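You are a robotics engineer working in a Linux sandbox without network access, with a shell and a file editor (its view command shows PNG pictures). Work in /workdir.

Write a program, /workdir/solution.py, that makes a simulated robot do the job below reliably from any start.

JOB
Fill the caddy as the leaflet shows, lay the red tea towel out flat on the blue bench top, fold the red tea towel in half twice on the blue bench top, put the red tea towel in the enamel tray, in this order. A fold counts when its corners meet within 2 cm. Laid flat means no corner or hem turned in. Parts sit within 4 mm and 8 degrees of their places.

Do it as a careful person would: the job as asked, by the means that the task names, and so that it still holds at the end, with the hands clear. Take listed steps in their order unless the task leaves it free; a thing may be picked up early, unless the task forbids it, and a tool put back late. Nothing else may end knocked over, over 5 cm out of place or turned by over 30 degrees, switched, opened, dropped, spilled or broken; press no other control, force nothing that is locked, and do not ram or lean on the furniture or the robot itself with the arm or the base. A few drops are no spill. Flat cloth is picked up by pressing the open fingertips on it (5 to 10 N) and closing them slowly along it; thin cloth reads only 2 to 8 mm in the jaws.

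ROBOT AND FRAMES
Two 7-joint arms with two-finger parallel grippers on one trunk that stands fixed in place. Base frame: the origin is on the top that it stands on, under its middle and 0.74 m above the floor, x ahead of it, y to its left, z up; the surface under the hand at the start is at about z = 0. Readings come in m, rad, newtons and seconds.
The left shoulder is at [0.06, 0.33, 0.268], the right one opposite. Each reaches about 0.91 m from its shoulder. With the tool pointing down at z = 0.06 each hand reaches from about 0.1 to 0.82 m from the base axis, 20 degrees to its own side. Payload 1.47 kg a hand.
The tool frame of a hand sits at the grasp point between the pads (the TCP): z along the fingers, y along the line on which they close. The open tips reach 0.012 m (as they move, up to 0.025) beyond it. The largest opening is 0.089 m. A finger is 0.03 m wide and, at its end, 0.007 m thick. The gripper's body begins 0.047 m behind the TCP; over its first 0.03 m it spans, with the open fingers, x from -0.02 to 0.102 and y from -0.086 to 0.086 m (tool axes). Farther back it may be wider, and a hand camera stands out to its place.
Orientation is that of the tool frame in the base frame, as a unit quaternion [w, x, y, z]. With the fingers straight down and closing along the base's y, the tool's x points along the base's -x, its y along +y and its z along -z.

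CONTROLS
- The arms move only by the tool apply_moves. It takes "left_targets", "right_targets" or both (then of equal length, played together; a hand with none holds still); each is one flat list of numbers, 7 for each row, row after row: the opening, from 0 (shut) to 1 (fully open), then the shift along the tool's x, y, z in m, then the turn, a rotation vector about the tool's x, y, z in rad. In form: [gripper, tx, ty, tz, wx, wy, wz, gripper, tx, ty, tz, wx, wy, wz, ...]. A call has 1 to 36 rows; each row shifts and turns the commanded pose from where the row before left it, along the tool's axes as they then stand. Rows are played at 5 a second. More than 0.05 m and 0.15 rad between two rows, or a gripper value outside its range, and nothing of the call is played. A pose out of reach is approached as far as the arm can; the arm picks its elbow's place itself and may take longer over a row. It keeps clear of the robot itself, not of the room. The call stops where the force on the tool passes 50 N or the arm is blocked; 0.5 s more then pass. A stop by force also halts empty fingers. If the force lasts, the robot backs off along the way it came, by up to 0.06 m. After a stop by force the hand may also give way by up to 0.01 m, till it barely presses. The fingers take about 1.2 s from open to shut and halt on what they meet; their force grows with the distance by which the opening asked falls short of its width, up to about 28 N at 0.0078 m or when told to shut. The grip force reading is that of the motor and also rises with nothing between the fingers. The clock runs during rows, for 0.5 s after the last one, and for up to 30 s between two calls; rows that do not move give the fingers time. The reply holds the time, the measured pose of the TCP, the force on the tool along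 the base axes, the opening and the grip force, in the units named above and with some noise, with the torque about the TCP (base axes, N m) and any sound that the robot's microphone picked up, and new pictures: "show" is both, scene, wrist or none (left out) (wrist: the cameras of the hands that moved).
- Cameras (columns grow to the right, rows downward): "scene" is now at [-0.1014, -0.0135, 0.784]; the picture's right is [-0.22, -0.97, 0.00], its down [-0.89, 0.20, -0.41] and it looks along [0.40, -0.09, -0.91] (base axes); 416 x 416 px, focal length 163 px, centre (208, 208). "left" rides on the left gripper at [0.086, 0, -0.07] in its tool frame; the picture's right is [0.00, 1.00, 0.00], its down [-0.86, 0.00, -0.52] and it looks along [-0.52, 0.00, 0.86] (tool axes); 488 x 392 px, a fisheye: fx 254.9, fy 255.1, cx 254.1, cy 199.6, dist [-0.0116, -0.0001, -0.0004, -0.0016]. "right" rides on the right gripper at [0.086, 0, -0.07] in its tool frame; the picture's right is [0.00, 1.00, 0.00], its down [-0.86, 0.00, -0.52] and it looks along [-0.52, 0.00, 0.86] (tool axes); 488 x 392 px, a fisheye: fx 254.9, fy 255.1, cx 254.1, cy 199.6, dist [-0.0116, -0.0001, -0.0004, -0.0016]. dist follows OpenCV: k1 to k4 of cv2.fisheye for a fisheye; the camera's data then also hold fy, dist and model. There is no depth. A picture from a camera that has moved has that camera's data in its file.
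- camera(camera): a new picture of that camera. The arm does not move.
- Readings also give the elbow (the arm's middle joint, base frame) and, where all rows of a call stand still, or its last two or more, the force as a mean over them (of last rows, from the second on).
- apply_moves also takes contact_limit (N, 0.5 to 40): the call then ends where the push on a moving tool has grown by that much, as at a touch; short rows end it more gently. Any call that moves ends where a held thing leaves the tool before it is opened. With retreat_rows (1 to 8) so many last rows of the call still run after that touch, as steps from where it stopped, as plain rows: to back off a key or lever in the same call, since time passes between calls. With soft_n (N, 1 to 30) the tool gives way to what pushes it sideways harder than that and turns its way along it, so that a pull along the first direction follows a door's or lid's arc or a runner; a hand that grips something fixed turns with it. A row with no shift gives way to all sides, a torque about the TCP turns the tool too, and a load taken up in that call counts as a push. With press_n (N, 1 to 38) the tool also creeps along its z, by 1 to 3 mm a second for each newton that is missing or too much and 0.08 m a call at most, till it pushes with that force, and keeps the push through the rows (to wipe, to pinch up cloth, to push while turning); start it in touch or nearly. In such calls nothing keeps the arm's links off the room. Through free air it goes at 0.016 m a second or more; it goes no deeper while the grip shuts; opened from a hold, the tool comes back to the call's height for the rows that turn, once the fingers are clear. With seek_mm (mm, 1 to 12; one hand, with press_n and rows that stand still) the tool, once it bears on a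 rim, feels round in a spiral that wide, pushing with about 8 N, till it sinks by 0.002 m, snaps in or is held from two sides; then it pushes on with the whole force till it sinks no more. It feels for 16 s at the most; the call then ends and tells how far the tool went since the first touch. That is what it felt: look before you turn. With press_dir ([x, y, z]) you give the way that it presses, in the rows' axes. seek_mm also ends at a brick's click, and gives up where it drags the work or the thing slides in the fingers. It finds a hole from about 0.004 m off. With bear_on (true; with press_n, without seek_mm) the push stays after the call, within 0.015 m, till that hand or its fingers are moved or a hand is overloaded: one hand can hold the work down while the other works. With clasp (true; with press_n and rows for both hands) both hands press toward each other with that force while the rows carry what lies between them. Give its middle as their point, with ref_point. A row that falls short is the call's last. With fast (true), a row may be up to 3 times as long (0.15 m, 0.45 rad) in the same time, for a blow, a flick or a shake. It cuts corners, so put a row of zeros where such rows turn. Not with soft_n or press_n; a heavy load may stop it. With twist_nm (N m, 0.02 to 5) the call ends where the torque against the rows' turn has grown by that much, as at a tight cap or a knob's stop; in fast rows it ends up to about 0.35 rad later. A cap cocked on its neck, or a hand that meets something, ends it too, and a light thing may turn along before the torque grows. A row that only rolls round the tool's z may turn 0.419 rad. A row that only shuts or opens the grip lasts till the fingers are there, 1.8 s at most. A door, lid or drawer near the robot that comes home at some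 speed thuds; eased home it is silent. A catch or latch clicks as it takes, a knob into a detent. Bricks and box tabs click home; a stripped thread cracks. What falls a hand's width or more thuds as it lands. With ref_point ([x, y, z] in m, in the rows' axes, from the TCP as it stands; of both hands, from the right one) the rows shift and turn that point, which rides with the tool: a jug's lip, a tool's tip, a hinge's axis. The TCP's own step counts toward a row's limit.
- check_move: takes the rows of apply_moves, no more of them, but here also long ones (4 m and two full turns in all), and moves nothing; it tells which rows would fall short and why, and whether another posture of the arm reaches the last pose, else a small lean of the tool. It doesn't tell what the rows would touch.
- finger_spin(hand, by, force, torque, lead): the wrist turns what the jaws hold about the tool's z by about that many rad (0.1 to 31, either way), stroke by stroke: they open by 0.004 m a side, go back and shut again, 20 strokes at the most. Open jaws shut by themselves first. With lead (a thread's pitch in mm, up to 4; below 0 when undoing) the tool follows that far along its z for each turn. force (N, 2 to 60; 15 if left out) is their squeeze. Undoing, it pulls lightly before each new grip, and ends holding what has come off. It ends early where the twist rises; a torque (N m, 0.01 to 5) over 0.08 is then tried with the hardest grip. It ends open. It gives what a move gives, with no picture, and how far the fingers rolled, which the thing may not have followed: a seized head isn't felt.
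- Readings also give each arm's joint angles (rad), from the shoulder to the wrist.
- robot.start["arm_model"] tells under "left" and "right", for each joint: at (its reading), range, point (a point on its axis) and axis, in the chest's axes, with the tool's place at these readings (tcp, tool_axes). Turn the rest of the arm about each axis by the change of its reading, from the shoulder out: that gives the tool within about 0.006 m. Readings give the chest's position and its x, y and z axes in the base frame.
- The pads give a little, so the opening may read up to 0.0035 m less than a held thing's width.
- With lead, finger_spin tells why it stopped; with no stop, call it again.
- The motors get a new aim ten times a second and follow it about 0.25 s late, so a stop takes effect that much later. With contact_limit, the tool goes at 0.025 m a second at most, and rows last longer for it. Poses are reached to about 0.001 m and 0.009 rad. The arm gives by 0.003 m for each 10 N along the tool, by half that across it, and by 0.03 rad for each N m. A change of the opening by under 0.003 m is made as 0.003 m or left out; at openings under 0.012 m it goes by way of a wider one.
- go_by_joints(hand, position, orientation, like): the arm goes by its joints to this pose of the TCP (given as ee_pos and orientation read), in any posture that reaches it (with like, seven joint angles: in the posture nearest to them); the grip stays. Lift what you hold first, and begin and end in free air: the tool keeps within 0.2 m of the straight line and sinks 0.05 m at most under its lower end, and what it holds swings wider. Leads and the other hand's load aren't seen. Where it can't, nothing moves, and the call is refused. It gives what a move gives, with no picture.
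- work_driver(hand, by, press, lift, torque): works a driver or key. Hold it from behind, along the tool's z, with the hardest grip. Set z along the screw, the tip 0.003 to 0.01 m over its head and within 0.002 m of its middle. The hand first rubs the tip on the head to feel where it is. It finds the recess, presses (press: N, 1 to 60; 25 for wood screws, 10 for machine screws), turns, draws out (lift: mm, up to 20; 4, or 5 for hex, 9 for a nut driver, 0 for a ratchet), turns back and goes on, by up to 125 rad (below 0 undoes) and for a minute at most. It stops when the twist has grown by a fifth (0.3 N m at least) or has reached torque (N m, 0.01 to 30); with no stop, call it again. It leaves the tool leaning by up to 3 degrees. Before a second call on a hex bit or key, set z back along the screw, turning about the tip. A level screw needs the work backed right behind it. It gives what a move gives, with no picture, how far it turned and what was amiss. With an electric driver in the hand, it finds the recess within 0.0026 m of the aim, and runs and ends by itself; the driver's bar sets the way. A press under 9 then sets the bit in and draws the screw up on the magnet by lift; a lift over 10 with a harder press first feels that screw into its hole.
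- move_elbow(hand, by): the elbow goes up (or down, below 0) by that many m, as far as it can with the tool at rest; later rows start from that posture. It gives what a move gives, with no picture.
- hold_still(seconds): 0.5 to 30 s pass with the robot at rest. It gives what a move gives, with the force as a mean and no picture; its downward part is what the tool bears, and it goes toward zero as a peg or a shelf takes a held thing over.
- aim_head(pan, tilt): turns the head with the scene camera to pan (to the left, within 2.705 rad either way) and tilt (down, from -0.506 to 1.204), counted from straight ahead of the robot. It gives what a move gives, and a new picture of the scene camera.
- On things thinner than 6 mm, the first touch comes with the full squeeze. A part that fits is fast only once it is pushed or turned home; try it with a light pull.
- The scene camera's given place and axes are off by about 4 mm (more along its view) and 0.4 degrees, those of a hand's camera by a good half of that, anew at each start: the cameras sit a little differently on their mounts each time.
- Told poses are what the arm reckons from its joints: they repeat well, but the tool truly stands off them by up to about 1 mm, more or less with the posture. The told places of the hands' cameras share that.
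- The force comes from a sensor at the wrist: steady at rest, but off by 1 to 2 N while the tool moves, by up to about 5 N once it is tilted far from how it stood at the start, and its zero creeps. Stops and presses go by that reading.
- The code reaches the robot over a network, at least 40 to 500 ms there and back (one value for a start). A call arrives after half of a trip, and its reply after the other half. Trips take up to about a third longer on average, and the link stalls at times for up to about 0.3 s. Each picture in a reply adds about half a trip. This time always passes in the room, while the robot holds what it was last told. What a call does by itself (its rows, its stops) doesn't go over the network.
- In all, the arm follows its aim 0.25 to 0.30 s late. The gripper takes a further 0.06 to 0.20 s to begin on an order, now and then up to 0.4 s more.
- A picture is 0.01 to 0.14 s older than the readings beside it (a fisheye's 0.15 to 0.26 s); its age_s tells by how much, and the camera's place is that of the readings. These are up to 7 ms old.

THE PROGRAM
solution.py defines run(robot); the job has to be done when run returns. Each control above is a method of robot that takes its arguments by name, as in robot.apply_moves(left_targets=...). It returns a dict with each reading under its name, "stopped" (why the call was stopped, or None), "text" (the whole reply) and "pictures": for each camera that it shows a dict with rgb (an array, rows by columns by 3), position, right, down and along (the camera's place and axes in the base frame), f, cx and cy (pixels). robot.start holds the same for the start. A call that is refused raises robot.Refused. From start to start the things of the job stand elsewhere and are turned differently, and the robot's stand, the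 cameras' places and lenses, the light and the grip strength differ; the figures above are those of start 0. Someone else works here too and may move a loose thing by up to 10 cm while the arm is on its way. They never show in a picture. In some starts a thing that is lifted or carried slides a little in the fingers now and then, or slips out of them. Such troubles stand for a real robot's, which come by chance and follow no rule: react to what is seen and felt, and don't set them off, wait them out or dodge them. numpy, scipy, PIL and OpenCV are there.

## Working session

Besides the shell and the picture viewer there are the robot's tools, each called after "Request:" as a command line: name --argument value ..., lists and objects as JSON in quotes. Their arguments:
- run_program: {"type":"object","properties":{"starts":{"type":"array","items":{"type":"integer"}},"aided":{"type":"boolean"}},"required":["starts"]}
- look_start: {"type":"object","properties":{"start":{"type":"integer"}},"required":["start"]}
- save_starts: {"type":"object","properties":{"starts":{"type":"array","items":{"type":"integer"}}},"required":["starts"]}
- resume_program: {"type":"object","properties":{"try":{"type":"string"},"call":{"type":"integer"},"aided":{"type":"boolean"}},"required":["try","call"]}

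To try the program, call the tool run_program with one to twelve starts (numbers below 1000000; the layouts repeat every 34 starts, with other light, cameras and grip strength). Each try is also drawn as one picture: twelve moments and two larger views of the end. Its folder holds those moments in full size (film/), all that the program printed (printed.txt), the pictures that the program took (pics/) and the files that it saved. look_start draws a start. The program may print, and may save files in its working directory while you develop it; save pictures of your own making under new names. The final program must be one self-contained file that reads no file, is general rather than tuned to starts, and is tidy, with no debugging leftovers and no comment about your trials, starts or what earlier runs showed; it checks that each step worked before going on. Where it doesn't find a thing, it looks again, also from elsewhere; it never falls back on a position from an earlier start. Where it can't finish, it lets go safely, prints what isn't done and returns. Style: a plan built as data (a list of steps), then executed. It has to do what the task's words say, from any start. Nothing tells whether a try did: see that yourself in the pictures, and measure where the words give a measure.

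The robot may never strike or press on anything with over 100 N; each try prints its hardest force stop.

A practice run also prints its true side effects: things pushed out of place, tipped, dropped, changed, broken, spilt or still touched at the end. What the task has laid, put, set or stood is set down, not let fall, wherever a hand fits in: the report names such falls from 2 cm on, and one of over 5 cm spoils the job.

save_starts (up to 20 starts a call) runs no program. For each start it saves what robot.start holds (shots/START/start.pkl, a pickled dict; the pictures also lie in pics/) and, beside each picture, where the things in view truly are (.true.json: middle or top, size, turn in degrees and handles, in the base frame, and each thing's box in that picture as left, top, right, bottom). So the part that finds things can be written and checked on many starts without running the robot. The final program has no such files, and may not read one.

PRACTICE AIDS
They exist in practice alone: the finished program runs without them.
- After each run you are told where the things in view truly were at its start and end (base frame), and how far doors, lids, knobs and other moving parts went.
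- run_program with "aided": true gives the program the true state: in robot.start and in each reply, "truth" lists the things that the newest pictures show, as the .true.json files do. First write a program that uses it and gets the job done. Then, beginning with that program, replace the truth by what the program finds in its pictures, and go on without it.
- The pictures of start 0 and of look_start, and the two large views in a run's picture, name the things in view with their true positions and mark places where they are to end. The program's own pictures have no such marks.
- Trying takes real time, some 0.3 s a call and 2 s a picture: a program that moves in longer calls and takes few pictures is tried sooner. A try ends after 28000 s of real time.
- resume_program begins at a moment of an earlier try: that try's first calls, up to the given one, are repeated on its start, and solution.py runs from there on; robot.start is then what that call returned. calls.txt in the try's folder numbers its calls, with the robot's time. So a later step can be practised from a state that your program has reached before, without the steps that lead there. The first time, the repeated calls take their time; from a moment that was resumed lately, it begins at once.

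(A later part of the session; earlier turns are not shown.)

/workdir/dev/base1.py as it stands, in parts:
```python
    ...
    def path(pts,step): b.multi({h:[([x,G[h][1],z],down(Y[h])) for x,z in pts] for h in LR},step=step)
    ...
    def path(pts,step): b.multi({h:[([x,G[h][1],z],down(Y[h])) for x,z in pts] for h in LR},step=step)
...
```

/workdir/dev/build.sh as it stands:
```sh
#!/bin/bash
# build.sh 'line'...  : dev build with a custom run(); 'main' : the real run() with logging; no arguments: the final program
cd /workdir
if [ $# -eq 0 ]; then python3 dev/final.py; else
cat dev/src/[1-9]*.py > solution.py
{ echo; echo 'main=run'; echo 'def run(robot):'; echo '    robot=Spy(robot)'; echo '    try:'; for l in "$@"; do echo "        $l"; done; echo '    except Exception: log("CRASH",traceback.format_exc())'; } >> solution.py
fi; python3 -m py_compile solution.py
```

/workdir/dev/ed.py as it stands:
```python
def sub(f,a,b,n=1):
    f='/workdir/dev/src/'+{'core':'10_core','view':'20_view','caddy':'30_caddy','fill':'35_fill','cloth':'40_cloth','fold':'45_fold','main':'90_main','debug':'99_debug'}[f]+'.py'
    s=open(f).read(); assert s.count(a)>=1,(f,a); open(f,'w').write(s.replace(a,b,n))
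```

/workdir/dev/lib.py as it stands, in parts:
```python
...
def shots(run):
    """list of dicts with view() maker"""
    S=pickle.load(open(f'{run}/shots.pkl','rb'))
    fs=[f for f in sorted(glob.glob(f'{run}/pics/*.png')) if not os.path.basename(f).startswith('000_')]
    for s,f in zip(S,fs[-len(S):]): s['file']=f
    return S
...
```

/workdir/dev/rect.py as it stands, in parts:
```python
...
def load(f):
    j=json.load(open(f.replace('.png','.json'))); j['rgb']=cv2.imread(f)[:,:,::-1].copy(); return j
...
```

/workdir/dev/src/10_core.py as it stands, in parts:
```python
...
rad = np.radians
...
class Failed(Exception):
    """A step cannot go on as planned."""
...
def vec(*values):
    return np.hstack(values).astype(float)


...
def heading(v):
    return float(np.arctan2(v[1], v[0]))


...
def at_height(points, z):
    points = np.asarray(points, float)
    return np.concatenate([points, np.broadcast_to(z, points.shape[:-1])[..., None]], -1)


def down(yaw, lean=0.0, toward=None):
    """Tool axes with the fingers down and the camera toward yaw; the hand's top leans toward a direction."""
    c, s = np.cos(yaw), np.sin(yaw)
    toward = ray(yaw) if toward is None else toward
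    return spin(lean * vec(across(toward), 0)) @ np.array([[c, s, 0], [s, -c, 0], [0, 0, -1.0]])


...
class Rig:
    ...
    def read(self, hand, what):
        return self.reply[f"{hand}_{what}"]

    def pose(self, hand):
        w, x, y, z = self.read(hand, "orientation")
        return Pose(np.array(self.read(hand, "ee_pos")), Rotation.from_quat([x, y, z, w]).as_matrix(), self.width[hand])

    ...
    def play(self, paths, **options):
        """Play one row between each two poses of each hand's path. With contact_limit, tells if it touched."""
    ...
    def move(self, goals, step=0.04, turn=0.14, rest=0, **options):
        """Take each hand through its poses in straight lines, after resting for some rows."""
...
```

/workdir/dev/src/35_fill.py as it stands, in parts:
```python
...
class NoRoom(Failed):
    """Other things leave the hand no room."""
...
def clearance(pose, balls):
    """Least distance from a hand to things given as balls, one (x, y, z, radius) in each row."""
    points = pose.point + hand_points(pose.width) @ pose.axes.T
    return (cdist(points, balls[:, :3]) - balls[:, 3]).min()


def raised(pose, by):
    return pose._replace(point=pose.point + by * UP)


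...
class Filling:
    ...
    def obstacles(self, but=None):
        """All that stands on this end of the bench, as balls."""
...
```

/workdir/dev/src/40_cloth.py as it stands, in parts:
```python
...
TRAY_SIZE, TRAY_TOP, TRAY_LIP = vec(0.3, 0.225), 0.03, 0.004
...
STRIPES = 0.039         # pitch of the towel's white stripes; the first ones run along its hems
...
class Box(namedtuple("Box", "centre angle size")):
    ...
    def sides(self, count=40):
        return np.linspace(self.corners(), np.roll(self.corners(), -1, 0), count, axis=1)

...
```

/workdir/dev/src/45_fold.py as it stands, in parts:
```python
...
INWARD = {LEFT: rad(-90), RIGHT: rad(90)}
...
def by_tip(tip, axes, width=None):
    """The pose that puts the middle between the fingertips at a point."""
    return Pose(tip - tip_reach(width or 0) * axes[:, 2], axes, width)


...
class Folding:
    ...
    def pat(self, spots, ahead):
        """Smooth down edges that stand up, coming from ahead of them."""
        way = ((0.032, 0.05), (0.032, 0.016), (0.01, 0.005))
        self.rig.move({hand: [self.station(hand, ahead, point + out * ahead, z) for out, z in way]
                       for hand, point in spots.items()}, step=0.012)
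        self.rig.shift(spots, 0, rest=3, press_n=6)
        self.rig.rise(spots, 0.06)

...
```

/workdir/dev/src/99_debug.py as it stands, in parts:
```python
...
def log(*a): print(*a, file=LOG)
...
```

View /tmp/o.png

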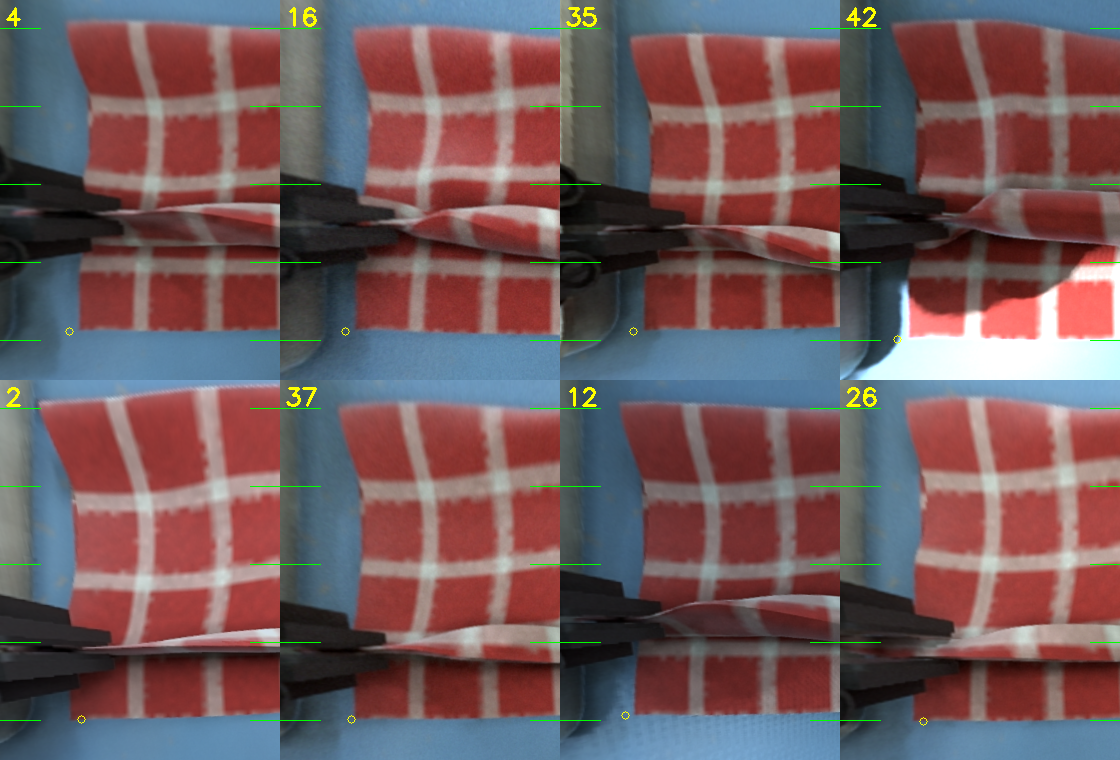

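```bash
cd /workdir; cat dev/src/35_fill.py; grep -n "CADDY\|^STEP put" runs/078_start35/log.txt | cut -c1-150 | head -30
```

```text
# ---------------------------------------------------------------- filling the caddy

CARRY_Z = 0.148     # height of a carried part's bottom: over the bottles in the caddy
LOOKOUTS = [[((0.33, -0.72, 0.33), -90), ((0.42, -0.63, 0.27), 0), ((0.33, -0.56, 0.33), 90)],
            [((0.36, -0.5, 0.3), 30), ((0.44, -0.74, 0.3), -40), ((0.32, -0.8, 0.3), -120)]]


class NoRoom(Failed):
    """Other things leave the hand no room."""


def hand_points(width):
    """Points on the outside of a hand and its wrist, in the tool frame."""
    half, tip = width / 2, tip_reach(width)
    finger = [(half, tip), (half + 0.007, tip), (half + 0.009, 0), (half + 0.017, -0.015), (half + 0.028, -0.03),
              (half + 0.042, -0.047), (half + 0.042, -0.075), (half + 0.015, -0.047)]
    points = [(x, side * y, z) for y, z in finger for side in (-1, 1) for x in (-0.016, 0, 0.016)]
    points += [(x, y, z) for x in (-0.02, 0.04, 0.06, 0.08, 0.102) for y in (-0.03, -0.01, 0.01, 0.03)
               for z in (-0.047, -0.075)]
    points += [(*point, z) for point in circle((0, 0), 0.052, 16) for z in (-0.08, -0.14, -0.2)]
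    return np.array(points)


def clearance(pose, balls):
    """Least distance from a hand to things given as balls, one (x, y, z, radius) in each row."""
    points = pose.point + hand_points(pose.width) @ pose.axes.T
    return (cdist(points, balls[:, :3]) - balls[:, 3]).min()


def raised(pose, by):
    return pose._replace(point=pose.point + by * UP)


def balls_of(part, found):
    kind = part.kind
    chain = [(z, kind.radius) for z in np.linspace(0.008, kind.side - 0.006, 8)]
    chain += [(0.1, 0.016), (0.115, 0.008), (0.125, 0.006)] * (kind is BOTTLE)
    return np.array([vec(found.foot + z * found.axis, radius) for z, radius in chain])


class Filling:
    """Puts the parts in the caddy with the right hand, and keeps what is known of where things are."""

    def __init__(self, rig):
        self.rig = rig
        self.caddy = self.sheet = None
        self.views, self.loose, self.placed = [], {}, []

    def empty(self):
        return [part for part in LEAFLET if part not in self.placed]

    def seated(self, part):
        return Found(vec(hole_of(part, self.caddy), CADDY_FLOOR), UP, 1)

    def obstacles(self, but=None):
        """All that stands on this end of the bench, as balls."""
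        things = {**self.loose, **{part: self.seated(part) for part in self.placed}}
        block = self.caddy[:2] + turned(grid(np.linspace(-0.047, 0.047, 7), np.linspace(-0.081, 0.081, 11)), self.caddy[2])
        z, y = grid(np.arange(0, SHEET_TOP, 0.015), np.linspace(-1, 1, 29) * (SHEET_WIDTH / 2 - 0.01)).reshape(-1, 2).T
        sheet = at_height(self.sheet[:2] + turned(np.stack([-SHEET_SLOPE * z - 0.012, y], 1), self.sheet[2]), z)
        return np.vstack([at_height(at_height(block.reshape(-1, 2), 0.018), 0.018), at_height(sheet, 0.014),
                          *(balls_of(part, found) for part, found in things.items() if part is not but)])

    def free_places(self):
        """The places on the bench at which a loose part could be."""
        places = grid(np.arange(0.06, 0.6, 0.006), np.arange(-0.99, -0.25, 0.006)).reshape(-1, 2)
        x, y = turned(places - self.sheet[:2], -self.sheet[2]).T
        clear = (x > 0.012) | (np.abs(y) > SHEET_WIDTH / 2 + 0.02)
        clear &= (np.abs(turned(places - self.caddy[:2], -self.caddy[2])) > CADDY_SIZE / 2).any(1)
        return places[clear & (np.linalg.norm(places - self.rig.arms[RIGHT].base, axis=1) > 0.1)]

    def look_round(self, lookouts):
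        rig, views = self.rig, []
        rig.rise([RIGHT], 0.38 if rig.pose(RIGHT).point[0] < 0.12 else 0.3)
        for point, yaw in lookouts:
            (rig.swing if rig.holds(RIGHT) else rig.travel)(RIGHT, Pose(vec(point), down(rad(yaw))))
            views.append(rig.look(RIGHT))
        return views

    def find_caddy(self, views):
        caddy = match_caddy(views, self.caddy)
        if self.caddy is None:
            self.rig.mount[RIGHT] = calibrate_camera(views, caddy)
        caddy = fit_caddy(views, self.empty(), caddy)
        if caddy is None:
            raise Failed("the caddy's holes are not in sight")
        self.caddy = caddy

    def survey(self):
        """Find the caddy, the leaflet and the loose parts; where one is not plain to see, look from more sides."""
        self.views, self.loose = [], {}
        for lookouts in LOOKOUTS:
            self.views += self.look_round(lookouts)
            try:
                self.find_caddy(self.views)
            except Failed:
                continue
            self.sheet = find_sheet(self.views)
            finds = {part: find_part(self.views, part, self.free_places()) for part in self.empty()}
            for part, found in finds.items(): log("FOUND", part.name, found.foot, found.axis, "%.2f" % found.score, error(part, found))
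            self.loose = {part: found for part, found in finds.items() if found.score > 0.33}
            if all(found.score > 0.55 and found.axis[2] for found in finds.values()):
                return

    def roomiest(self, part, options):
        """Of (pose, dislike) pairs, a pose that the hand can come down to, clear of the other things."""
        balls, arm = self.obstacles(but=part), self.rig.arms[RIGHT]
        rooms = [min(clearance(raised(pose, z), balls) for z in (0, 0.03, 0.06)) for pose, _ in options]
        for room, (pose, _) in sorted(zip(rooms, options), key=lambda pair: pair[1][1] - min(pair[0], 0.016)):
            if room > 0.001 and all(arm.posture(raised(pose, z)) is not None for z in (CARRY_Z, 0)):
                log("pose", pose.point, "yaw %.0f lean %.0f room %.3f" % (np.degrees(yaw_of(pose.axes)), np.degrees(lean_of(pose.axes)), room))
                return pose
        raise NoRoom(f"there is no room for the hand at the {part.name}")

    def hole_yaw(self, part):
        """Where the hand's camera points as a part goes in: the fingers then pass beside no bottle."""
        return wrap(self.caddy[2] - rad(90) * (part.kind is BOTTLE))

    def look_closer(self, part):
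        """How far a part is from where it was thought to be, by one more view from near by."""
        view, found = self.rig.look(RIGHT), self.loose[part]
        near = at_height(grid(*[np.arange(-0.021, 0.022, 0.003)] * 2).reshape(-1, 2), 0)
        scores = likeness([view], part, found.foot + near, found.axis)
        here = scores[np.linalg.norm(near, axis=1) < 0.0035].max()
        log("STILL %.2f %.2f" % (here, scores.max()), error(part, found))
        if here < max(0.2, 0.65 * scores.max()):
            raise Failed(f"the {part.name} is not where it was")
        log("   ", error(part, fit_part([*self.views, view], part, found)))
        return fit_part([*self.views, view], part, found).foot - found.foot

    def take(self, part, grasp):
        """Come down on a part from above, see that it is still there, and shut the jaws on it."""
        rig = self.rig
        rig.travel(RIGHT, Pose(vec(grasp.point[:2], 0.21), grasp.axes))
        rig.move({RIGHT: [raised(grasp, max(0.06, 0.14 - grasp.point[2]))]})
        if rig.move({RIGHT: [grasp._replace(point=grasp.point + self.look_closer(part))]}, step=0.02, contact_limit=6):
            raise Failed(f"something is in the way of the {part.name}")
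        rig.shift([RIGHT], 0, width=0.0)
        if abs(rig.read(RIGHT, "gripper_width") - 2 * part.kind.radius + 0.001) > 0.004:
            rig.shift([RIGHT], 0, width=grasp.width)
            raise Failed(f"the jaws missed the {part.name}")

    def release(self, part):
        self.rig.shift([RIGHT], 0, width=2 * part.kind.radius + 0.012)
        self.rig.shift([RIGHT], -0.045 * self.rig.pose(RIGHT).axes[:, 2])
        self.rig.withdraw(RIGHT)

    def set_down(self, part, pose):
        """Carry a held part to a pose on the bench, lower it till it touches and let go."""
        rig, over = self.rig, Pose(vec(pose.point[:2], CARRY_Z + part.kind.grip_z), pose.axes)
        rig.rise([RIGHT], over.point[2], step=0.025)
        rig.swing(RIGHT, over._replace(axes=down(yaw_of(pose.axes), max(0, lean_of(pose.axes)))), step=0.03)
        rig.move({RIGHT: [over]}, turn=0.1)
        rig.move({RIGHT: [Pose(pose.point - 0.01 * UP, pose.axes)]}, step=0.01, contact_limit=3)
        self.release(part)

    def handle(self, part, grasp, place):
        """Take a part and place it; if that fails with the part still held, put it back."""
        self.take(part, grasp)
        try:
            place()
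        except Failed:
            if self.rig.holds(RIGHT):
                self.set_down(part, grasp)
            raise

    def grasp_standing(self, part):
        point = self.loose[part].foot + part.kind.grip_z * UP
        return self.roomiest(part, [(Pose(point, down(yaw, lean), 2 * part.kind.radius + 0.02),
                                     0.001 * abs(yaw - self.hole_yaw(part)) + 0.015 * lean)
                                    for lean in rad([0, 10, 18, 25]) for yaw in rad(np.arange(-150, 121, 15))])

    def grasp_lying(self, part):
        """From above, near the part's top, with the camera on that side."""
        (foot, axis, _), kind = self.loose[part], part.kind
        return self.roomiest(part, [
            (Pose(vec((foot + (kind.grip_z - 0.008 + 0.012 * lean) * axis)[:2], 0.026 + 0.012 * lean),
                  down(heading(axis) + skew, lean), 2 * kind.radius + 0.02), 0.03 * abs(skew) - 0.015 * lean)
            for lean in rad([25, 15, 5]) for skew in rad([0, -12, 12])])

    def stand_elsewhere(self, part, away_from=None):
        """Stand a part, upright or lying, on a free spot of the bench."""
        (foot, axis, _), base = self.loose[part], self.rig.arms[RIGHT].base
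        grasp = self.grasp_standing(part) if axis[2] else self.grasp_lying(part)
        upright = spin(np.cross(vec(ray(yaw_of(grasp.axes)), 0), UP) * (0 if axis[2] else np.pi / 2))
        bench = Plan(self.views, lambda view: view.like(BENCH), ((0.2, 0.52), (-0.9, -0.38)), 0, step=0.006)
        spots = bench.places[::5, ::5][cv2.blur(bench.value, (9, 9))[::5, ::5] > 0.85]
        balls, options = self.obstacles(but=part), []
        for spot in spots[(cdist(spots, balls[:, :2]) - balls[:, 3]).min(1) > 0.045]:
            if length(spot - base) < 0.6 and (away_from is None or length(spot - away_from) > 0.16):
                for skew in rad([0, -35, 35, -70, 70]):
                    turn = spin((heading(spot - base) + skew - yaw_of(grasp.axes)) * UP) @ upright
                    pose = Pose(vec(spot, 0) + turn @ (grasp.point - foot), turn @ grasp.axes, grasp.width)
                    wrist = pose.point - 0.27 * pose.axes[:, 2]
                    if cdist([wrist], balls[:, :3]).min() > 0.17 and length(wrist[:2] - base) > 0.24:
                        options.append((pose, 0.002 * abs(skew) - 0.03 * min(wrist[1], -0.35)))
        stand = self.roomiest(part, options)
        self.handle(part, grasp, lambda: self.set_down(part, stand))

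    def make_room(self, part):
        """Move the part that stands nearest to this one out of the way."""
        here = self.loose[part].foot + part.kind.grip_z * self.loose[part].axis
        rooms = {other: clearance(Pose(here, down(0), 0.06), balls_of(other, found))
                 for other, found in self.loose.items() if other is not part and found.axis[2]}
        if min(rooms.values(), default=1) > 0.05:
            raise Failed(f"there is no room for the hand at the {part.name}")
        self.stand_elsewhere(min(rooms, key=rooms.get), away_from=here[:2])

    def over_hole(self, part):
        """Carry a part to over its hole, wherever the caddy now is; gives the pose with the part at the bench's level."""
        rig, held = self.rig, self.rig.pose(RIGHT).axes
        rig.rise([RIGHT], CARRY_Z + part.kind.grip_z, step=0.025)
        for lookouts in [*LOOKOUTS, None]:
            axes = spin((self.hole_yaw(part) - yaw_of(held)) * UP) @ held
            rig.swing(RIGHT, Pose(vec(hole_of(part, self.caddy), CARRY_Z + part.kind.grip_z), axes), step=0.03)
            caddy = fit_caddy([rig.look(RIGHT)], self.empty(), self.caddy)
            log("OVER", None if caddy is None else np.round(1000 * (hole_of(part, caddy) - hole_of(part, self.caddy)), 1))
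            if caddy is not None:
                self.caddy = caddy
                return Pose(vec(hole_of(part, caddy), part.kind.grip_z), axes)
            if lookouts:
                self.find_caddy(self.look_round(lookouts))
        raise Failed("the caddy's holes are not in sight")

    def insert(self, part):
        """Lower a held part into its hole, feeling for the hole if it meets the rim."""
        rig, goal = self.rig, self.over_hole(part)
        rig.move({RIGHT: [raised(goal, CADDY_TOP + 0.018)]}, step=0.03)
        for seek in (4, 9, None):
            rig.rise([RIGHT], goal.point[2] - 0.006, step=0.01, contact_limit=4)
            log("DEPTH %.4f" % (rig.pose(RIGHT).point[2] - part.kind.grip_z), seek)
            if rig.pose(RIGHT).point[2] - part.kind.grip_z < CADDY_TOP - 0.01:
                return
            if seek:
                rig.move({RIGHT: [rig.pose(RIGHT)]}, rest=3, press_n=9, seek_mm=seek, press_dir=(-UP @ goal.axes).tolist())
                rig.shift([RIGHT], 0.002 * UP)
        raise Failed(f"the {part.name} does not go into its hole")

    def stands_in_hole(self, part):
        view = self.rig.look(RIGHT)
        top = at_height(circle(hole_of(part, self.caddy), 0.008, 8), CADDY_FLOOR + part.kind.side + 0.004)
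        log("SEATED %.2f" % view.at(view.like(top_colour(part)), top)[0].mean(), error(part, self.seated(part)))
        return view.at(view.like(top_colour(part)), top)[0].mean() > 0.2

    def try_to_put(self, part):
        """Put a part in its hole and give True, or else do what must be done first."""
        if part not in self.loose:
            self.survey()
        if part not in self.loose:
            raise Failed(f"the {part.name} is not in sight")
        try:
            if not self.loose[part].axis[2]:
                return self.stand_elsewhere(part)
            grasp = self.grasp_standing(part)
        except NoRoom:
            return self.make_room(part)
        self.handle(part, grasp, lambda: self.insert(part))
        self.release(part)
        return self.stands_in_hole(part)

    def put(self, part):
        trouble = Failed(f"the {part.name} is not seen in its hole")
        for _ in range(8):
            try:
                TAG[0] = part.name
                if self.try_to_put(part):
                    self.placed.append(part)
                    del self.loose[part]
                    return
            except Failed as failure:
                log("TROUBLE", failure)
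                trouble = failure
                self.rig.let_go([RIGHT])
            self.loose = {}
        raise trouble
3:STEP put the relish bottle in the caddy call 1
38:STEP put the mustard bottle in the caddy call 22
60:STEP put the tomato sauce bottle in the caddy call 36
82:STEP put the herb pot in the caddy call 50
104:STEP put the pepper pot in the caddy call 64
126:STEP put the salt pot in the caddy call 78
410:STEP put the towel in the tray call 230
```

```bash
cd /workdir; grep -n "OVER\|SEATED\|DEPTH\|BERTH" runs/078_start35/log.txt | cut -c1-120 | head -24; sed -n '146,150p' runs/078_start35/log.txt | cut -c1-120;  awk 'NR>150 && NR<290' runs/078_start35/log.txt | grep " r \[" | awk '{gsub(/[\[\],]/,""); if ($5<-0.38) print $1,$2,$4,$5,$6,"F",$8,$9,$10}' | head -30
```

```text
28:OVER [2.4 1.7]
32:DEPTH 0.0077 4
37:SEATED 0.71 err [-0.5 -1.6  0. ] tilt 0
50:OVER [-0.3 -0.4]
54:DEPTH 0.0078 4
59:SEATED 0.88 err [-0.7 -0.5  0. ] tilt 0
72:OVER [-0.3 -1.8]
76:DEPTH 0.0084 4
81:SEATED 0.84 err [ 1.  -1.8  0. ] tilt 0
94:OVER [1.5 0.8]
98:DEPTH 0.0084 4
103:SEATED 1.00 err [1.1 0.  0. ] tilt 0
116:OVER [-1.1 -1.1]
120:DEPTH 0.0082 4
125:SEATED 0.90 err [ 0.1 -0.5  0. ] tilt 0
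138:OVER [-1.5  0.2]
142:DEPTH 0.0083 4
147:SEATED 0.93 err [-1.3  0.2  0. ] tilt 0
159:BERTH [ 0.412 -0.249] room 0.001
255:BERTH [ 0.412 -0.248] room 0.002
351:BERTH [ 0.333 -0.265] room 0.008
352:BERTH [ 0.325 -0.275] room 0.012
353:BERTH [ 0.3387 -0.2489] room 0.018
354:BERTH [ 0.3669 -0.1944] room 0.044
  #92 pic 20 right
SEATED 0.93 err [-1.3  0.2  0. ] tilt 0
STEP lay the towel out flat call 92
  #93 go_by r [0.3796, 0.0684, 0.3304] F [-0.1, 0.1, -0.2] w 0.0441 0.0 t 148.3 elb [ 0.11 -0.27  0.55]
  #94 pic 21 right
#104 go_by 0.5348 -0.4009 0.1203 F -0.1 0.2 -0.2
#106 apply 0.5355 -0.4007 0.0341 F -0.4 0.1 0.0
#107 apply 0.5186 -0.414 0.0258 F 1.1 0.9 4.5
#108 apply 0.5171 -0.4139 0.0572 F -0.3 0.1 -0.1
#118 apply 0.2823 -0.4639 0.0268 F 1.8 0.8 3.5
#119 apply 0.2795 -0.4628 0.0582 F -0.3 0.1 -0.4
#121 apply 0.4156 -0.3824 0.1191 F -0.2 0.3 -0.1
#122 go_by 0.4165 -0.3827 0.1203 F -0.3 0.2 -0.4
#125 apply 0.4161 -0.3818 0.0333 F -0.3 -0.1 0.0
#126 apply 0.4182 -0.3822 0.0257 F -1.9 0.3 9.6
#129 apply 0.4166 -0.3814 0.0766 F -0.3 0.1 -0.1
#135 go_by 0.5402 -0.4152 0.1197 F -0.1 0.1 0.1
#137 apply 0.54 -0.4155 0.0341 F -0.1 0.0 0.1
#138 apply 0.5375 -0.4436 0.0256 F -0.1 1.6 3.9
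#139 apply 0.5369 -0.444 0.0577 F 0.0 0.0 0.0
#145 go_by 0.5565 -0.4689 0.1195 F -0.3 0.3 -0.1
#147 apply 0.5603 -0.4685 0.0547 F -12.5 5.4 38.6
#148 apply 0.54 -0.4683 0.058 F 3.7 1.0 6.7
#152 apply 0.5401 -0.4684 0.0594 F -1.3 0.3 2.5
#153 apply 0.5402 -0.4679 0.1985 F -0.3 0.2 -0.2
#164 go_by 0.5558 -0.4648 0.1199 F -0.2 0.3 -0.3
#166 apply 0.5547 -0.4651 0.0334 F -0.2 0.2 0.0
#167 apply 0.5371 -0.4642 0.0264 F 2.4 1.6 7.9
#168 apply 0.3463 -0.4611 0.11 F -0.4 0.7 -0.3
#171 apply 0.293 -0.4658 0.0377 F -0.3 0.7 0.1
```

View /workdir/runs/078_start35/film.png

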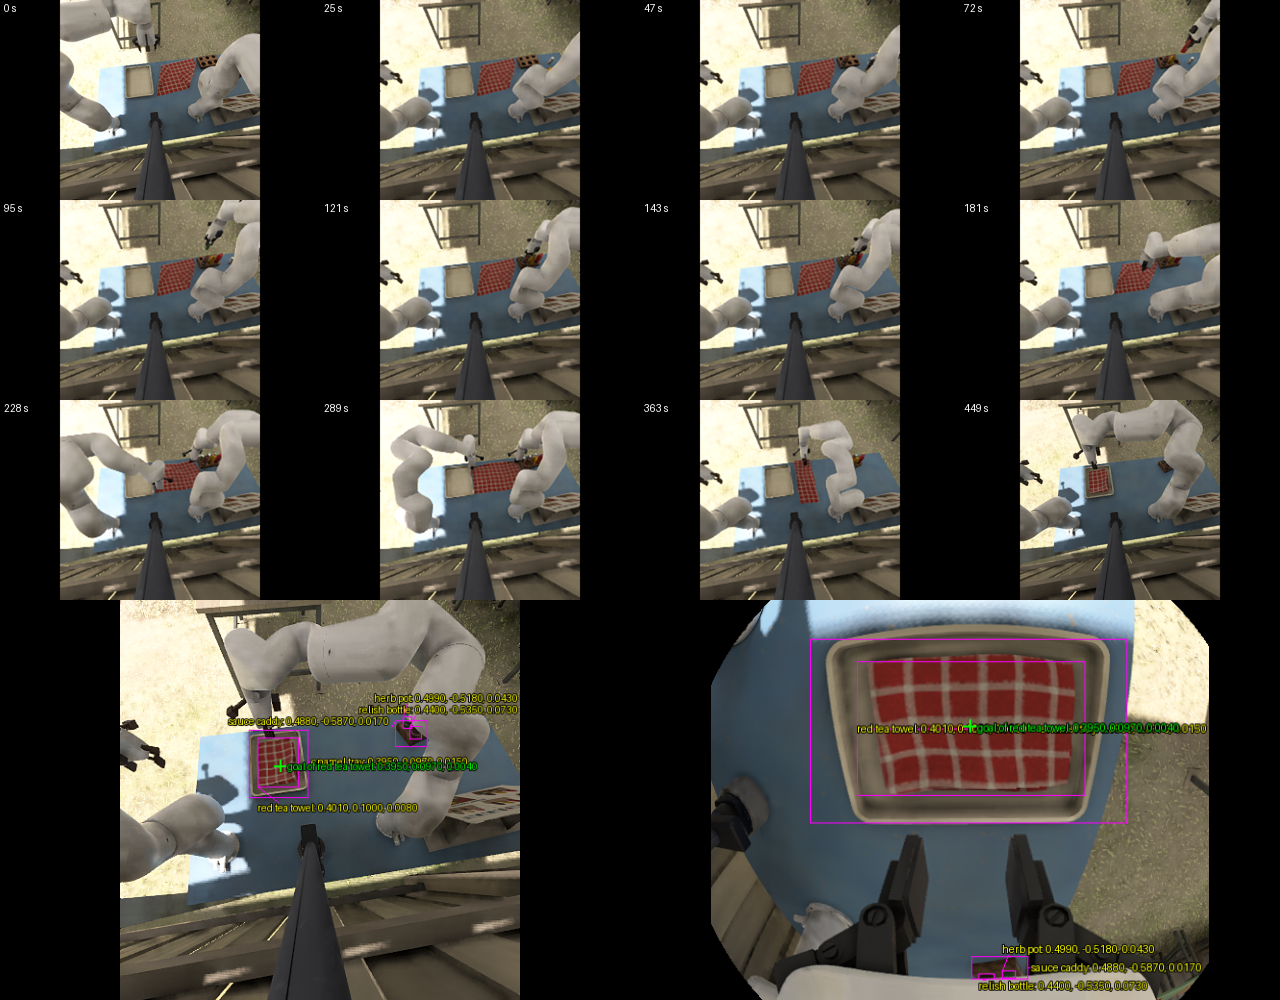

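```bash
cd /workdir; cat > dev/moved.py <<'E'
# when the caddy and the tray moved, and large forces outside presses
import sys,glob,pickle,re,numpy as np
for d in sorted(glob.glob('/workdir/runs/%s_start*'%sys.argv[1]),key=lambda s:int(s.split('start')[1])):
    o=[]
    for name in ('sauce caddy','enamel tray'):
        last=None
        for s in pickle.load(open(d+'/shots.pkl','rb')):
            k=s['truth'].get(name)
            if k and name in s['seen']:
                c=np.array([*k['centre'][:2],k['yaw']/1000])
                if last is not None and np.abs(c-last).max()>0.0015: o.append('%s #%d-%d %s %s'%(name[-5:],n,s['n'],s['tag'][:12],np.round(1000*(c-last)).astype(int)))
                last,n=c,s['n']
    for m in re.finditer(r'#(\d+) \w+ (\w) \[.*?\] F \[(.*?)\]',open(d+'/log.txt').read()):
        f=np.array(m[3].split(','),float)
        if np.hypot(*f[:2])>8 or f[2]>16: o.append('#%s%s F%s'%(m[1],m[2],f.round().astype(int)))
    print(d.split('start')[1],re.sub(' +',' ',' | '.join(o)))
E
python3 dev/moved.py 078; grep -h BERTH runs/078_start{2,16,32}/log.txt | tr '\n' ' '
```

```text
2 caddy #16-25 relish bottl [-2 0 0] | caddy #61-70 herb pot [ 1 0 -2] | caddy #78-87 pepper pot [ 0 -1 -2]
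4 
12 
16 caddy #16-25 relish bottl [-2 2 -2]
26 
27 
32 caddy #88-97 pepper pot [ 2 3 -1] | caddy #105-114 salt pot [ 1 -2 1]
35 caddy #163-169 fold the tow [-28 -11 15] | #147r F[-12 5 39]
37 
39 
42 
43 
BERTH [ 0.413 -0.301] room 0.007 BERTH [ 0.3361 -0.3177] room 0.011 BERTH [ 0.3361 -0.3207] room 0.011 BERTH [ 0.3415 -0.3033] room 0.014 BERTH [ 0.3687 -0.2387] room 0.041 BERTH [ 0.413 -0.204] room 0.012 BERTH [ 0.3338 -0.2167] room 0.012 BERTH [ 0.3338 -0.2217] room 0.013 BERTH [ 0.3395 -0.209 ] room 0.029 BERTH [ 0.3678 -0.1745] room 0.076 BERTH [ 0.414 -0.305] room 0.008 BERTH [ 0.3385 -0.3168] room 0.009 BERTH [ 0.3385 -0.3228] room 0.012 BERTH [ 0.3438 -0.3035] room 0.012 BERTH [ 0.3703 -0.2403] room 0.043 
```

```bash
cd /workdir/dev; python3 - <<'E'
from ed import sub
sub('cloth','np.arange(1.4, 2.4, 0.02) * STRIPES','np.arange(2.3, 3.3, 0.02) * STRIPES')
sub('cloth','at_height(points, 0.008))[0], axis=1)','at_height(points, 0.009))[0], axis=1)')
sub('fold','''    def berth(self, wish, margin):
        """The box nearest to a wished one that keeps a margin from all other things, or as much of it as can be."""
        balls = self.filling.obstacles()
        things = np.vstack([balls[balls[:, 2] < 0.02], at_height(at_height(self.tray.sides(), 0), 0).reshape(-1, 4),
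                            *(vec(arm.base, 0, 0.055) for arm in self.rig.arms.values())])
''','''    def obstacles(self):
        """The tray's walls and the things at the caddy's end of the bench, as balls."""
        walls = [at_height(at_height(self.tray.sides().reshape(-1, 2), z), radius) for z, radius in ((0.01, 0), (TRAY_TOP - TRAY_LIP, TRAY_LIP))]
        return np.vstack([self.filling.obstacles(), *walls])

    def berth(self, wish, margin):
        """The box nearest to a wished one that keeps a margin from all other things, or as much of it as can be."""
        balls = self.obstacles()
        things = np.vstack([balls[balls[:, 2] < 0.02], *(vec(arm.base, 0, 0.055) for arm in self.rig.arms.values())])
''')
sub('fold','''    def come_down(self, paths):
        """Bring hands from above to the starts of their paths, with the arms posed to follow these."""
''','''    def aside(self, path):
        """A hand's path, moved along the bench as little as it takes to pass clear of the other things."""
        balls = self.obstacles()
        for shift in sorted(np.arange(-0.024, 0.025, 0.003), key=abs):
            moved = [pose._replace(point=pose.point + (0, shift, 0)) for pose in path]
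            if all(clearance(pose, balls) > 0.006 for pose in moved):
                if abs(shift) > 0.001: log("ASIDE %.3f" % shift, path[0].point)
                return moved
        raise NoRoom("there is no room for a hand at the towel")

    def come_down(self, paths):
        """Bring hands from above to the starts of their paths, with the arms posed to follow these."""
        paths = {hand: self.aside(path) for hand, path in paths.items()}
''')
sub('fold','''        self.rig.move({hand: [raised(path[0], 0.02), path[0]] for hand, path in paths.items()}, step=0.03)
        return paths
''','''        self.rig.move({hand: [raised(path[0], 0.04)] for hand, path in paths.items()}, step=0.03)
        if self.rig.move({hand: [raised(path[0], 0.004)] for hand, path in paths.items()}, step=0.005, contact_limit=8):
            raise Failed("something is in the way of a hand")
        self.rig.move({hand: path[:1] for hand, path in paths.items()})
        return paths
''')
sub('fold','''        return by_tip(vec(point, z), down(heading(ahead) + INWARD[hand], np.clip(rad(lean), *limits), ahead), 0.0)
''','''        return self.aside([by_tip(vec(point, z), down(heading(ahead) + INWARD[hand], np.clip(rad(lean), *limits), ahead), 0.0)])[0]
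''')
sub('fold','''near[hand] + held[hand] * ahead]) + 0.015 * inward[hand] for hand in hands}''','''near[hand] + held[hand] * ahead]) + inset[hand] for hand in hands}''')
sub('fold','''ahead, 0.035, 0.047, rad(1.5))
''','''ahead, 0.035, 0.047, rad(1.5))
        inset = {hand: (self.rig.pose(hand).point[:2] - far[hand]) @ inward[hand] * inward[hand] for hand in HANDS}
''')
sub('fold','self.pat({hand: near[hand] + 0.015 * inward[hand] for hand in HANDS}, ahead)','self.pat({hand: near[hand] + inset[hand] for hand in HANDS}, ahead)')
sub('fold','max(map(abs, past.values())) < 0.007','max(map(abs, past.values())) < 0.006')
E
cd ..; cat > dev/f5.py <<'E'
# fold 2: upper pair less lower pair
import sys,re,glob,ast,numpy as np
for d in sorted(glob.glob('/workdir/runs/%s_start*'%sys.argv[1]),key=lambda s:int(s.split('start')[1])):
    L=open(d+'/log.txt').read()
    T=lambda tag:[np.array(ast.literal_eval(m)) for m in re.findall(r'TOWEL %s  (\[\[.*?\]\])'%tag,L)]
    c=T('fold the towel in half again')
    if not c: continue
    pre=T("turn the folded towel to the bench's edge")[-1]; e=T('put the towel in the tray')[-1]
    seen=np.array(ast.literal_eval(re.findall(r"SEEN .* (\[\[.*\]\])",L[:L.rfind('STEP fold the towel in half again')])[-1]))
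    B=1000*np.array(re.findall(r'BELOW \[.*?\] \[(.*?)\]',L)[-1].split(),float)
    f=lambda v:' '.join('%3d'%round(x) for x in v)
    print(d[-3:],'far: layers',f((pre[3]-pre[2])[:2]),'seen-mean',f(seen[3]-pre[2:,:2].mean(0)),'| near: layers',f((c[0][0]-c[0][1])[:2]),'seen-mean',f(B-c[0][:2,:2].mean(0)),'| lowmove',f((c[-1]-c[0])[:2,:2].mean(0)),'| f2',f(c[-1][2:].mean(0)-c[-1][:2].mean(0)),'| end',f(e[2:].mean(0)-e[:2].mean(0)))
E
python3 dev/f5.py 078; python3 dev/mock.py 2>&1 | tail -5
```

```text
rt2 far: layers  -6  -3 seen-mean  -1  -4 | near: layers  -5  -3 seen-mean  -2  -4 | lowmove   0   0 | f2   2   2   7 | end  -2   0   7
rt4 far: layers  -3   2 seen-mean  -4   1 | near: layers  -1   2 seen-mean  -4  -6 | lowmove -10  -9 | f2  -2   4   3 | end   3  -2   3
t12 far: layers   2   8 seen-mean   6   2 | near: layers  -1   1 seen-mean  -2  -2 | lowmove  -2  -2 | f2  -4  -4   2 | end   2   6   2
t16 far: layers  -4   7 seen-mean   3   0 | near: layers  -2  15 seen-mean   3  -2 | lowmove  -1  -1 | f2   0  -6   0 | end  -5   8   0
t26 far: layers  -3   4 seen-mean  -2   0 | near: layers  -1   4 seen-mean   2   2 | lowmove  -8  -5 | f2   2   6   6 | end  -4  -4   6
t27 far: layers  -1  -2 seen-mean  -8   4 | near: layers  -2  -4 seen-mean  -1  -2 | lowmove   0   0 | f2  -7  -5   2 | end   3   6   2
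t32 far: layers  -2   0 seen-mean  -1  -1 | near: layers  -4   4 seen-mean  -5  -5 | lowmove -12 -10 | f2  -2   7   2 | end   2  -4   4
t35 far: layers  -7  -3 seen-mean   0   2 | near: layers  -2   3 seen-mean  -1  -2 | lowmove   0   0 | f2  -6  -6   5 | end   4   8   4
t37 far: layers   0   3 seen-mean  -1   2 | near: layers  -1   3 seen-mean  -2  -2 | lowmove  -8  -8 | f2   2   4   4 | end  -2  -2   4
t39 far: layers  -2   8 seen-mean   4   1 | near: layers   2  -4 seen-mean   1  -7 | lowmove  -7  -1 | f2   4  -9   1 | end  -6  11   2
t42 far: layers  -4  -2 seen-mean  -1   0 | near: layers  -4   3 seen-mean   3   2 | lowmove   0   0 | f2  -2   0   5 | end  -1   0   7
t43 far: layers  -2   5 seen-mean   6  -2 | near: layers  -6   6 seen-mean   2   3 | lowmove  -1  -1 | f2  -4   4   2 | end   2  -4   2
  File "solution_src", line 1249, in fold_lengthwise
  File "solution_src", line 947, in corner_below
  File "solution_src", line 895, in __init__
  File "solution_src", line 386, in __init__
AttributeError: 'NoneType' object has no attribute 'at'
```

```bash
cd /workdir; grep -n "corner_below" dev/mock.py | cut -c1-200
```

```text
50:    w.see=see; w.corner_below=lambda h,e,o:e
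```

```bash
cd /workdir; sed -i 's/w.see=see; w.corner_below=lambda h,e,o:e/w.see=see; globals().update(corner_below=lambda v,e,o:e, overlap=lambda *a:0.02, log=lambda *a: print("   ",*a) if str(a[0]).startswith("ASIDE") and "-v" in os.environ.get("V","") else None)/' dev/mock.py; V=-v python3 dev/mock.py > /tmp/mock.txt 2>&1; grep -c ASIDE /tmp/mock.txt; grep -v ASIDE /tmp/mock.txt | cut -c1-110 | tail -36 | awk 'NR%3==0'; grep ASIDE /tmp/mock.txt | awk '{print $2}' | sort | uniq -c; grep ASIDE /tmp/mock.txt | awk 'NR%12==0' | head -20
```

```text
91
     58 -0.003
      6 -0.006
     18 -0.012
      4 -0.015
      3 -0.018
      2 0.003
    ASIDE -0.018 [ 0.4981 -0.2436  0.0328]
    ASIDE -0.006 [ 0.4465 -0.2534  0.0337]
    ASIDE -0.012 [ 0.4984 -0.2498  0.0325]
    ASIDE -0.003 [ 0.313  -0.0919  0.0536]
    ASIDE -0.003 [ 0.267  -0.0919  0.031 ]
    ASIDE -0.006 [ 0.2934 -0.0899  0.0536]
    ASIDE -0.003 [ 0.482  -0.0409  0.048 ]
```

```bash
cd /workdir; sed -n 36,62p dev/mock.py | cut -c1-260; grep -n ASIDE /tmp/mock.txt | grep -v "0.003 \[" | awk '{print $3,$5,$6,$7,$8}' | sort | uniq -c | sort -k1nr | head
```

```text
    t=TR[l]; m=Mock(l); rig=Rig(m); f=Filling(rig); k=t['sauce caddy']; lf=t['leaflet']
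    f.caddy=vec(k['centre'][:2],rad(k['yaw']%180-90)); f.placed=list(LEAFLET); a=rad(lf['yaw']-90); f.sheet=vec(lf['centre'][:2]+0.0965*ray(a),a)
    tray=Box(vec(t['enamel tray']['centre'][:2]),0.,TRAY_SIZE); m.balls=np.vstack([f.obstacles(),at_height(at_height(tray.sides(),0.028),0.002).reshape(-1,4)])
    find_tray=lambda v:tray; find_bench_edge=lambda v,y:t['blue bench top']['top'][0]+0.358
    w=Folding(rig,f); c=np.array(t['red tea towel']['own_corners'])[:,:2]; b0=Box((c[1]+c[3])/2,heading(c[1]-c[3])-np.arctan2(.31,.45)-rad(90),TOWEL_SIZE)
    A=(0,vec(.363,.932),.112);B=(2,vec(-.58,-.815),.131); seq=[]
    def see(centre,height=0.38,yaw=0.):
        w.look(centre,height,yaw); n=len(seq); seq.append(0); g=Box(centre,0.,TOWEL_SIZE); m.tag='%s%d'%(step[:6],n)
        if step=='lay_flat': w.cloth=[lambda:fake(b0,[A,B]),lambda:fake(g,[A,B]),lambda:fake(g._replace(angle=.05)),lambda:fake(g._replace(centre=centre+(.009,.009))),lambda:fake(g._replace(angle=-.05)),lambda:fake(g)][n]()
        elif step=='fold_lengthwise': w.cloth=fake(Box(centre-(.075,0),0.,STRIP_SIZE))
        elif step=='turn_strip': w.cloth=fake(Box(centre,0.,STRIP_SIZE[::-1]))
        else: w.cloth=fake(Box(centre,0.,vec(.235,.165)))
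        if n==1: w.goal=centre
        return w.cloth
    w.see=see; globals().update(corner_below=lambda v,e,o:e, overlap=lambda *a:0.02, log=lambda *a: print("   ",*a) if str(a[0]).startswith("ASIDE") and "-v" in os.environ.get("V","") else None)
    try:
        for step in ('lay_flat','fold_lengthwise','turn_strip','fold_across','turn_stack','put_in_tray'): getattr(w,step)()
        res='ok'
    except Failed as e: res='FAIL %s at %s %s'%(e,m.tag,'>'.join([x.name for x in traceback.extract_tb(e.__traceback__)][1:-1]))
    if res!='ok' or m.margin or any(v[0]<-0.002 for v in m.low.values()): print(l,res,getattr(w,'goal',''),{k:v for k,v in m.low.items() if v[0]<-0.002},m.margin)
     17 -0.012 0.4984 -0.2498 0.0325] 
      2 -0.006 0.2934 -0.0899 0.0536] 
      2 -0.015 0.4983 -0.248 0.0326] 
      1 -0.006 0.3188 -0.0899 0.0536] 
      1 -0.006 0.4451 -0.2009 0.034 ]
      1 -0.006 0.4465 -0.2534 0.0337] 
      1 -0.006 0.5562 -0.036 0.034 ]
      1 -0.012 0.4954 -0.1981 0.034 ]
      1 -0.015 0.4982 -0.2463 0.0327] 
      1 -0.015 0.4983 -0.2472 0.0326] 
```

```bash
cd /workdir/dev; python3 - <<'E'
from ed import sub
sub('fold','''        paths = {hand: self.aside(path) for hand, path in paths.items()}
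''','')
sub('fold','clearance(pose, balls) > 0.006','clearance(pose, balls) > 0.005')
sub('fold','''    def aside(self, path):
        """A hand's path, moved along the bench as little as it takes to pass clear of the other things."""''','''    def aside(self, *poses):
        """Poses of a hand, moved along the bench as little as it takes to be clear of the other things."""''')
sub('fold','(0, shift, 0)) for pose in path]','(0, shift, 0)) for pose in poses]')
sub('fold','log("ASIDE %.3f" % shift, path[0].point)','log("ASIDE %.3f" % shift, poses[0].point)')
sub('fold','''            poses[hand] = [by_tip(vec(point, 0.008), down(yaw, lean, side * np.sign(side @ home)), width) for point, yaw in path]
''','''            poses[hand] = [self.aside(by_tip(vec(point, 0.008), down(yaw, lean, side * np.sign(side @ home)), width))[0]
                           for point, yaw in path]
''')
sub('fold','''self.rig.play(self.come_down(paths), press_n=8)''','''self.rig.play(self.come_down({hand: self.aside(*path) for hand, path in paths.items()}), press_n=8)''')
sub('fold','self.aside([by_tip(vec(point, z), down(heading(ahead) + INWARD[hand], np.clip(rad(lean), *limits), ahead), 0.0)])[0]','self.aside(by_tip(vec(point, z), down(heading(ahead) + INWARD[hand], np.clip(rad(lean), *limits), ahead), 0.0))[0]')
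E
cd ..; V=-v python3 dev/mock.py > /tmp/mock.txt 2>&1; grep -v ASIDE /tmp/mock.txt | cut -c1-150; grep ASIDE /tmp/mock.txt | awk '{print $2}' | sort | uniq -c;  grep ASIDE /tmp/mock.txt | grep -v "0.003 \[" | awk '{print $2,$4,$5,$6,$7}' | sort | uniq -c | sort -k1nr | head -8
```

```text
     38 -0.003
     39 -0.006
      4 -0.009
     23 -0.012
      4 -0.015
      1 -0.018
      1 0.003
     17 -0.006 0.5503 -0.0839 0.0325] 
     17 -0.012 0.5253 -0.0799 0.0325] 
      2 -0.006 0.2434 -0.0379 0.0536] 
      2 -0.006 0.263 -0.0379 0.0536] 
      2 -0.006 0.2934 -0.0389 0.0536] 
      2 -0.006 0.2934 -0.0879 0.0536] 
      2 -0.006 0.2934 -0.0889 0.0536] 
      2 -0.006 0.313 -0.0879 0.0536] 
```

```bash
cd /workdir; dev/build.sh 'main(robot)'
```

```text
(no output)
```

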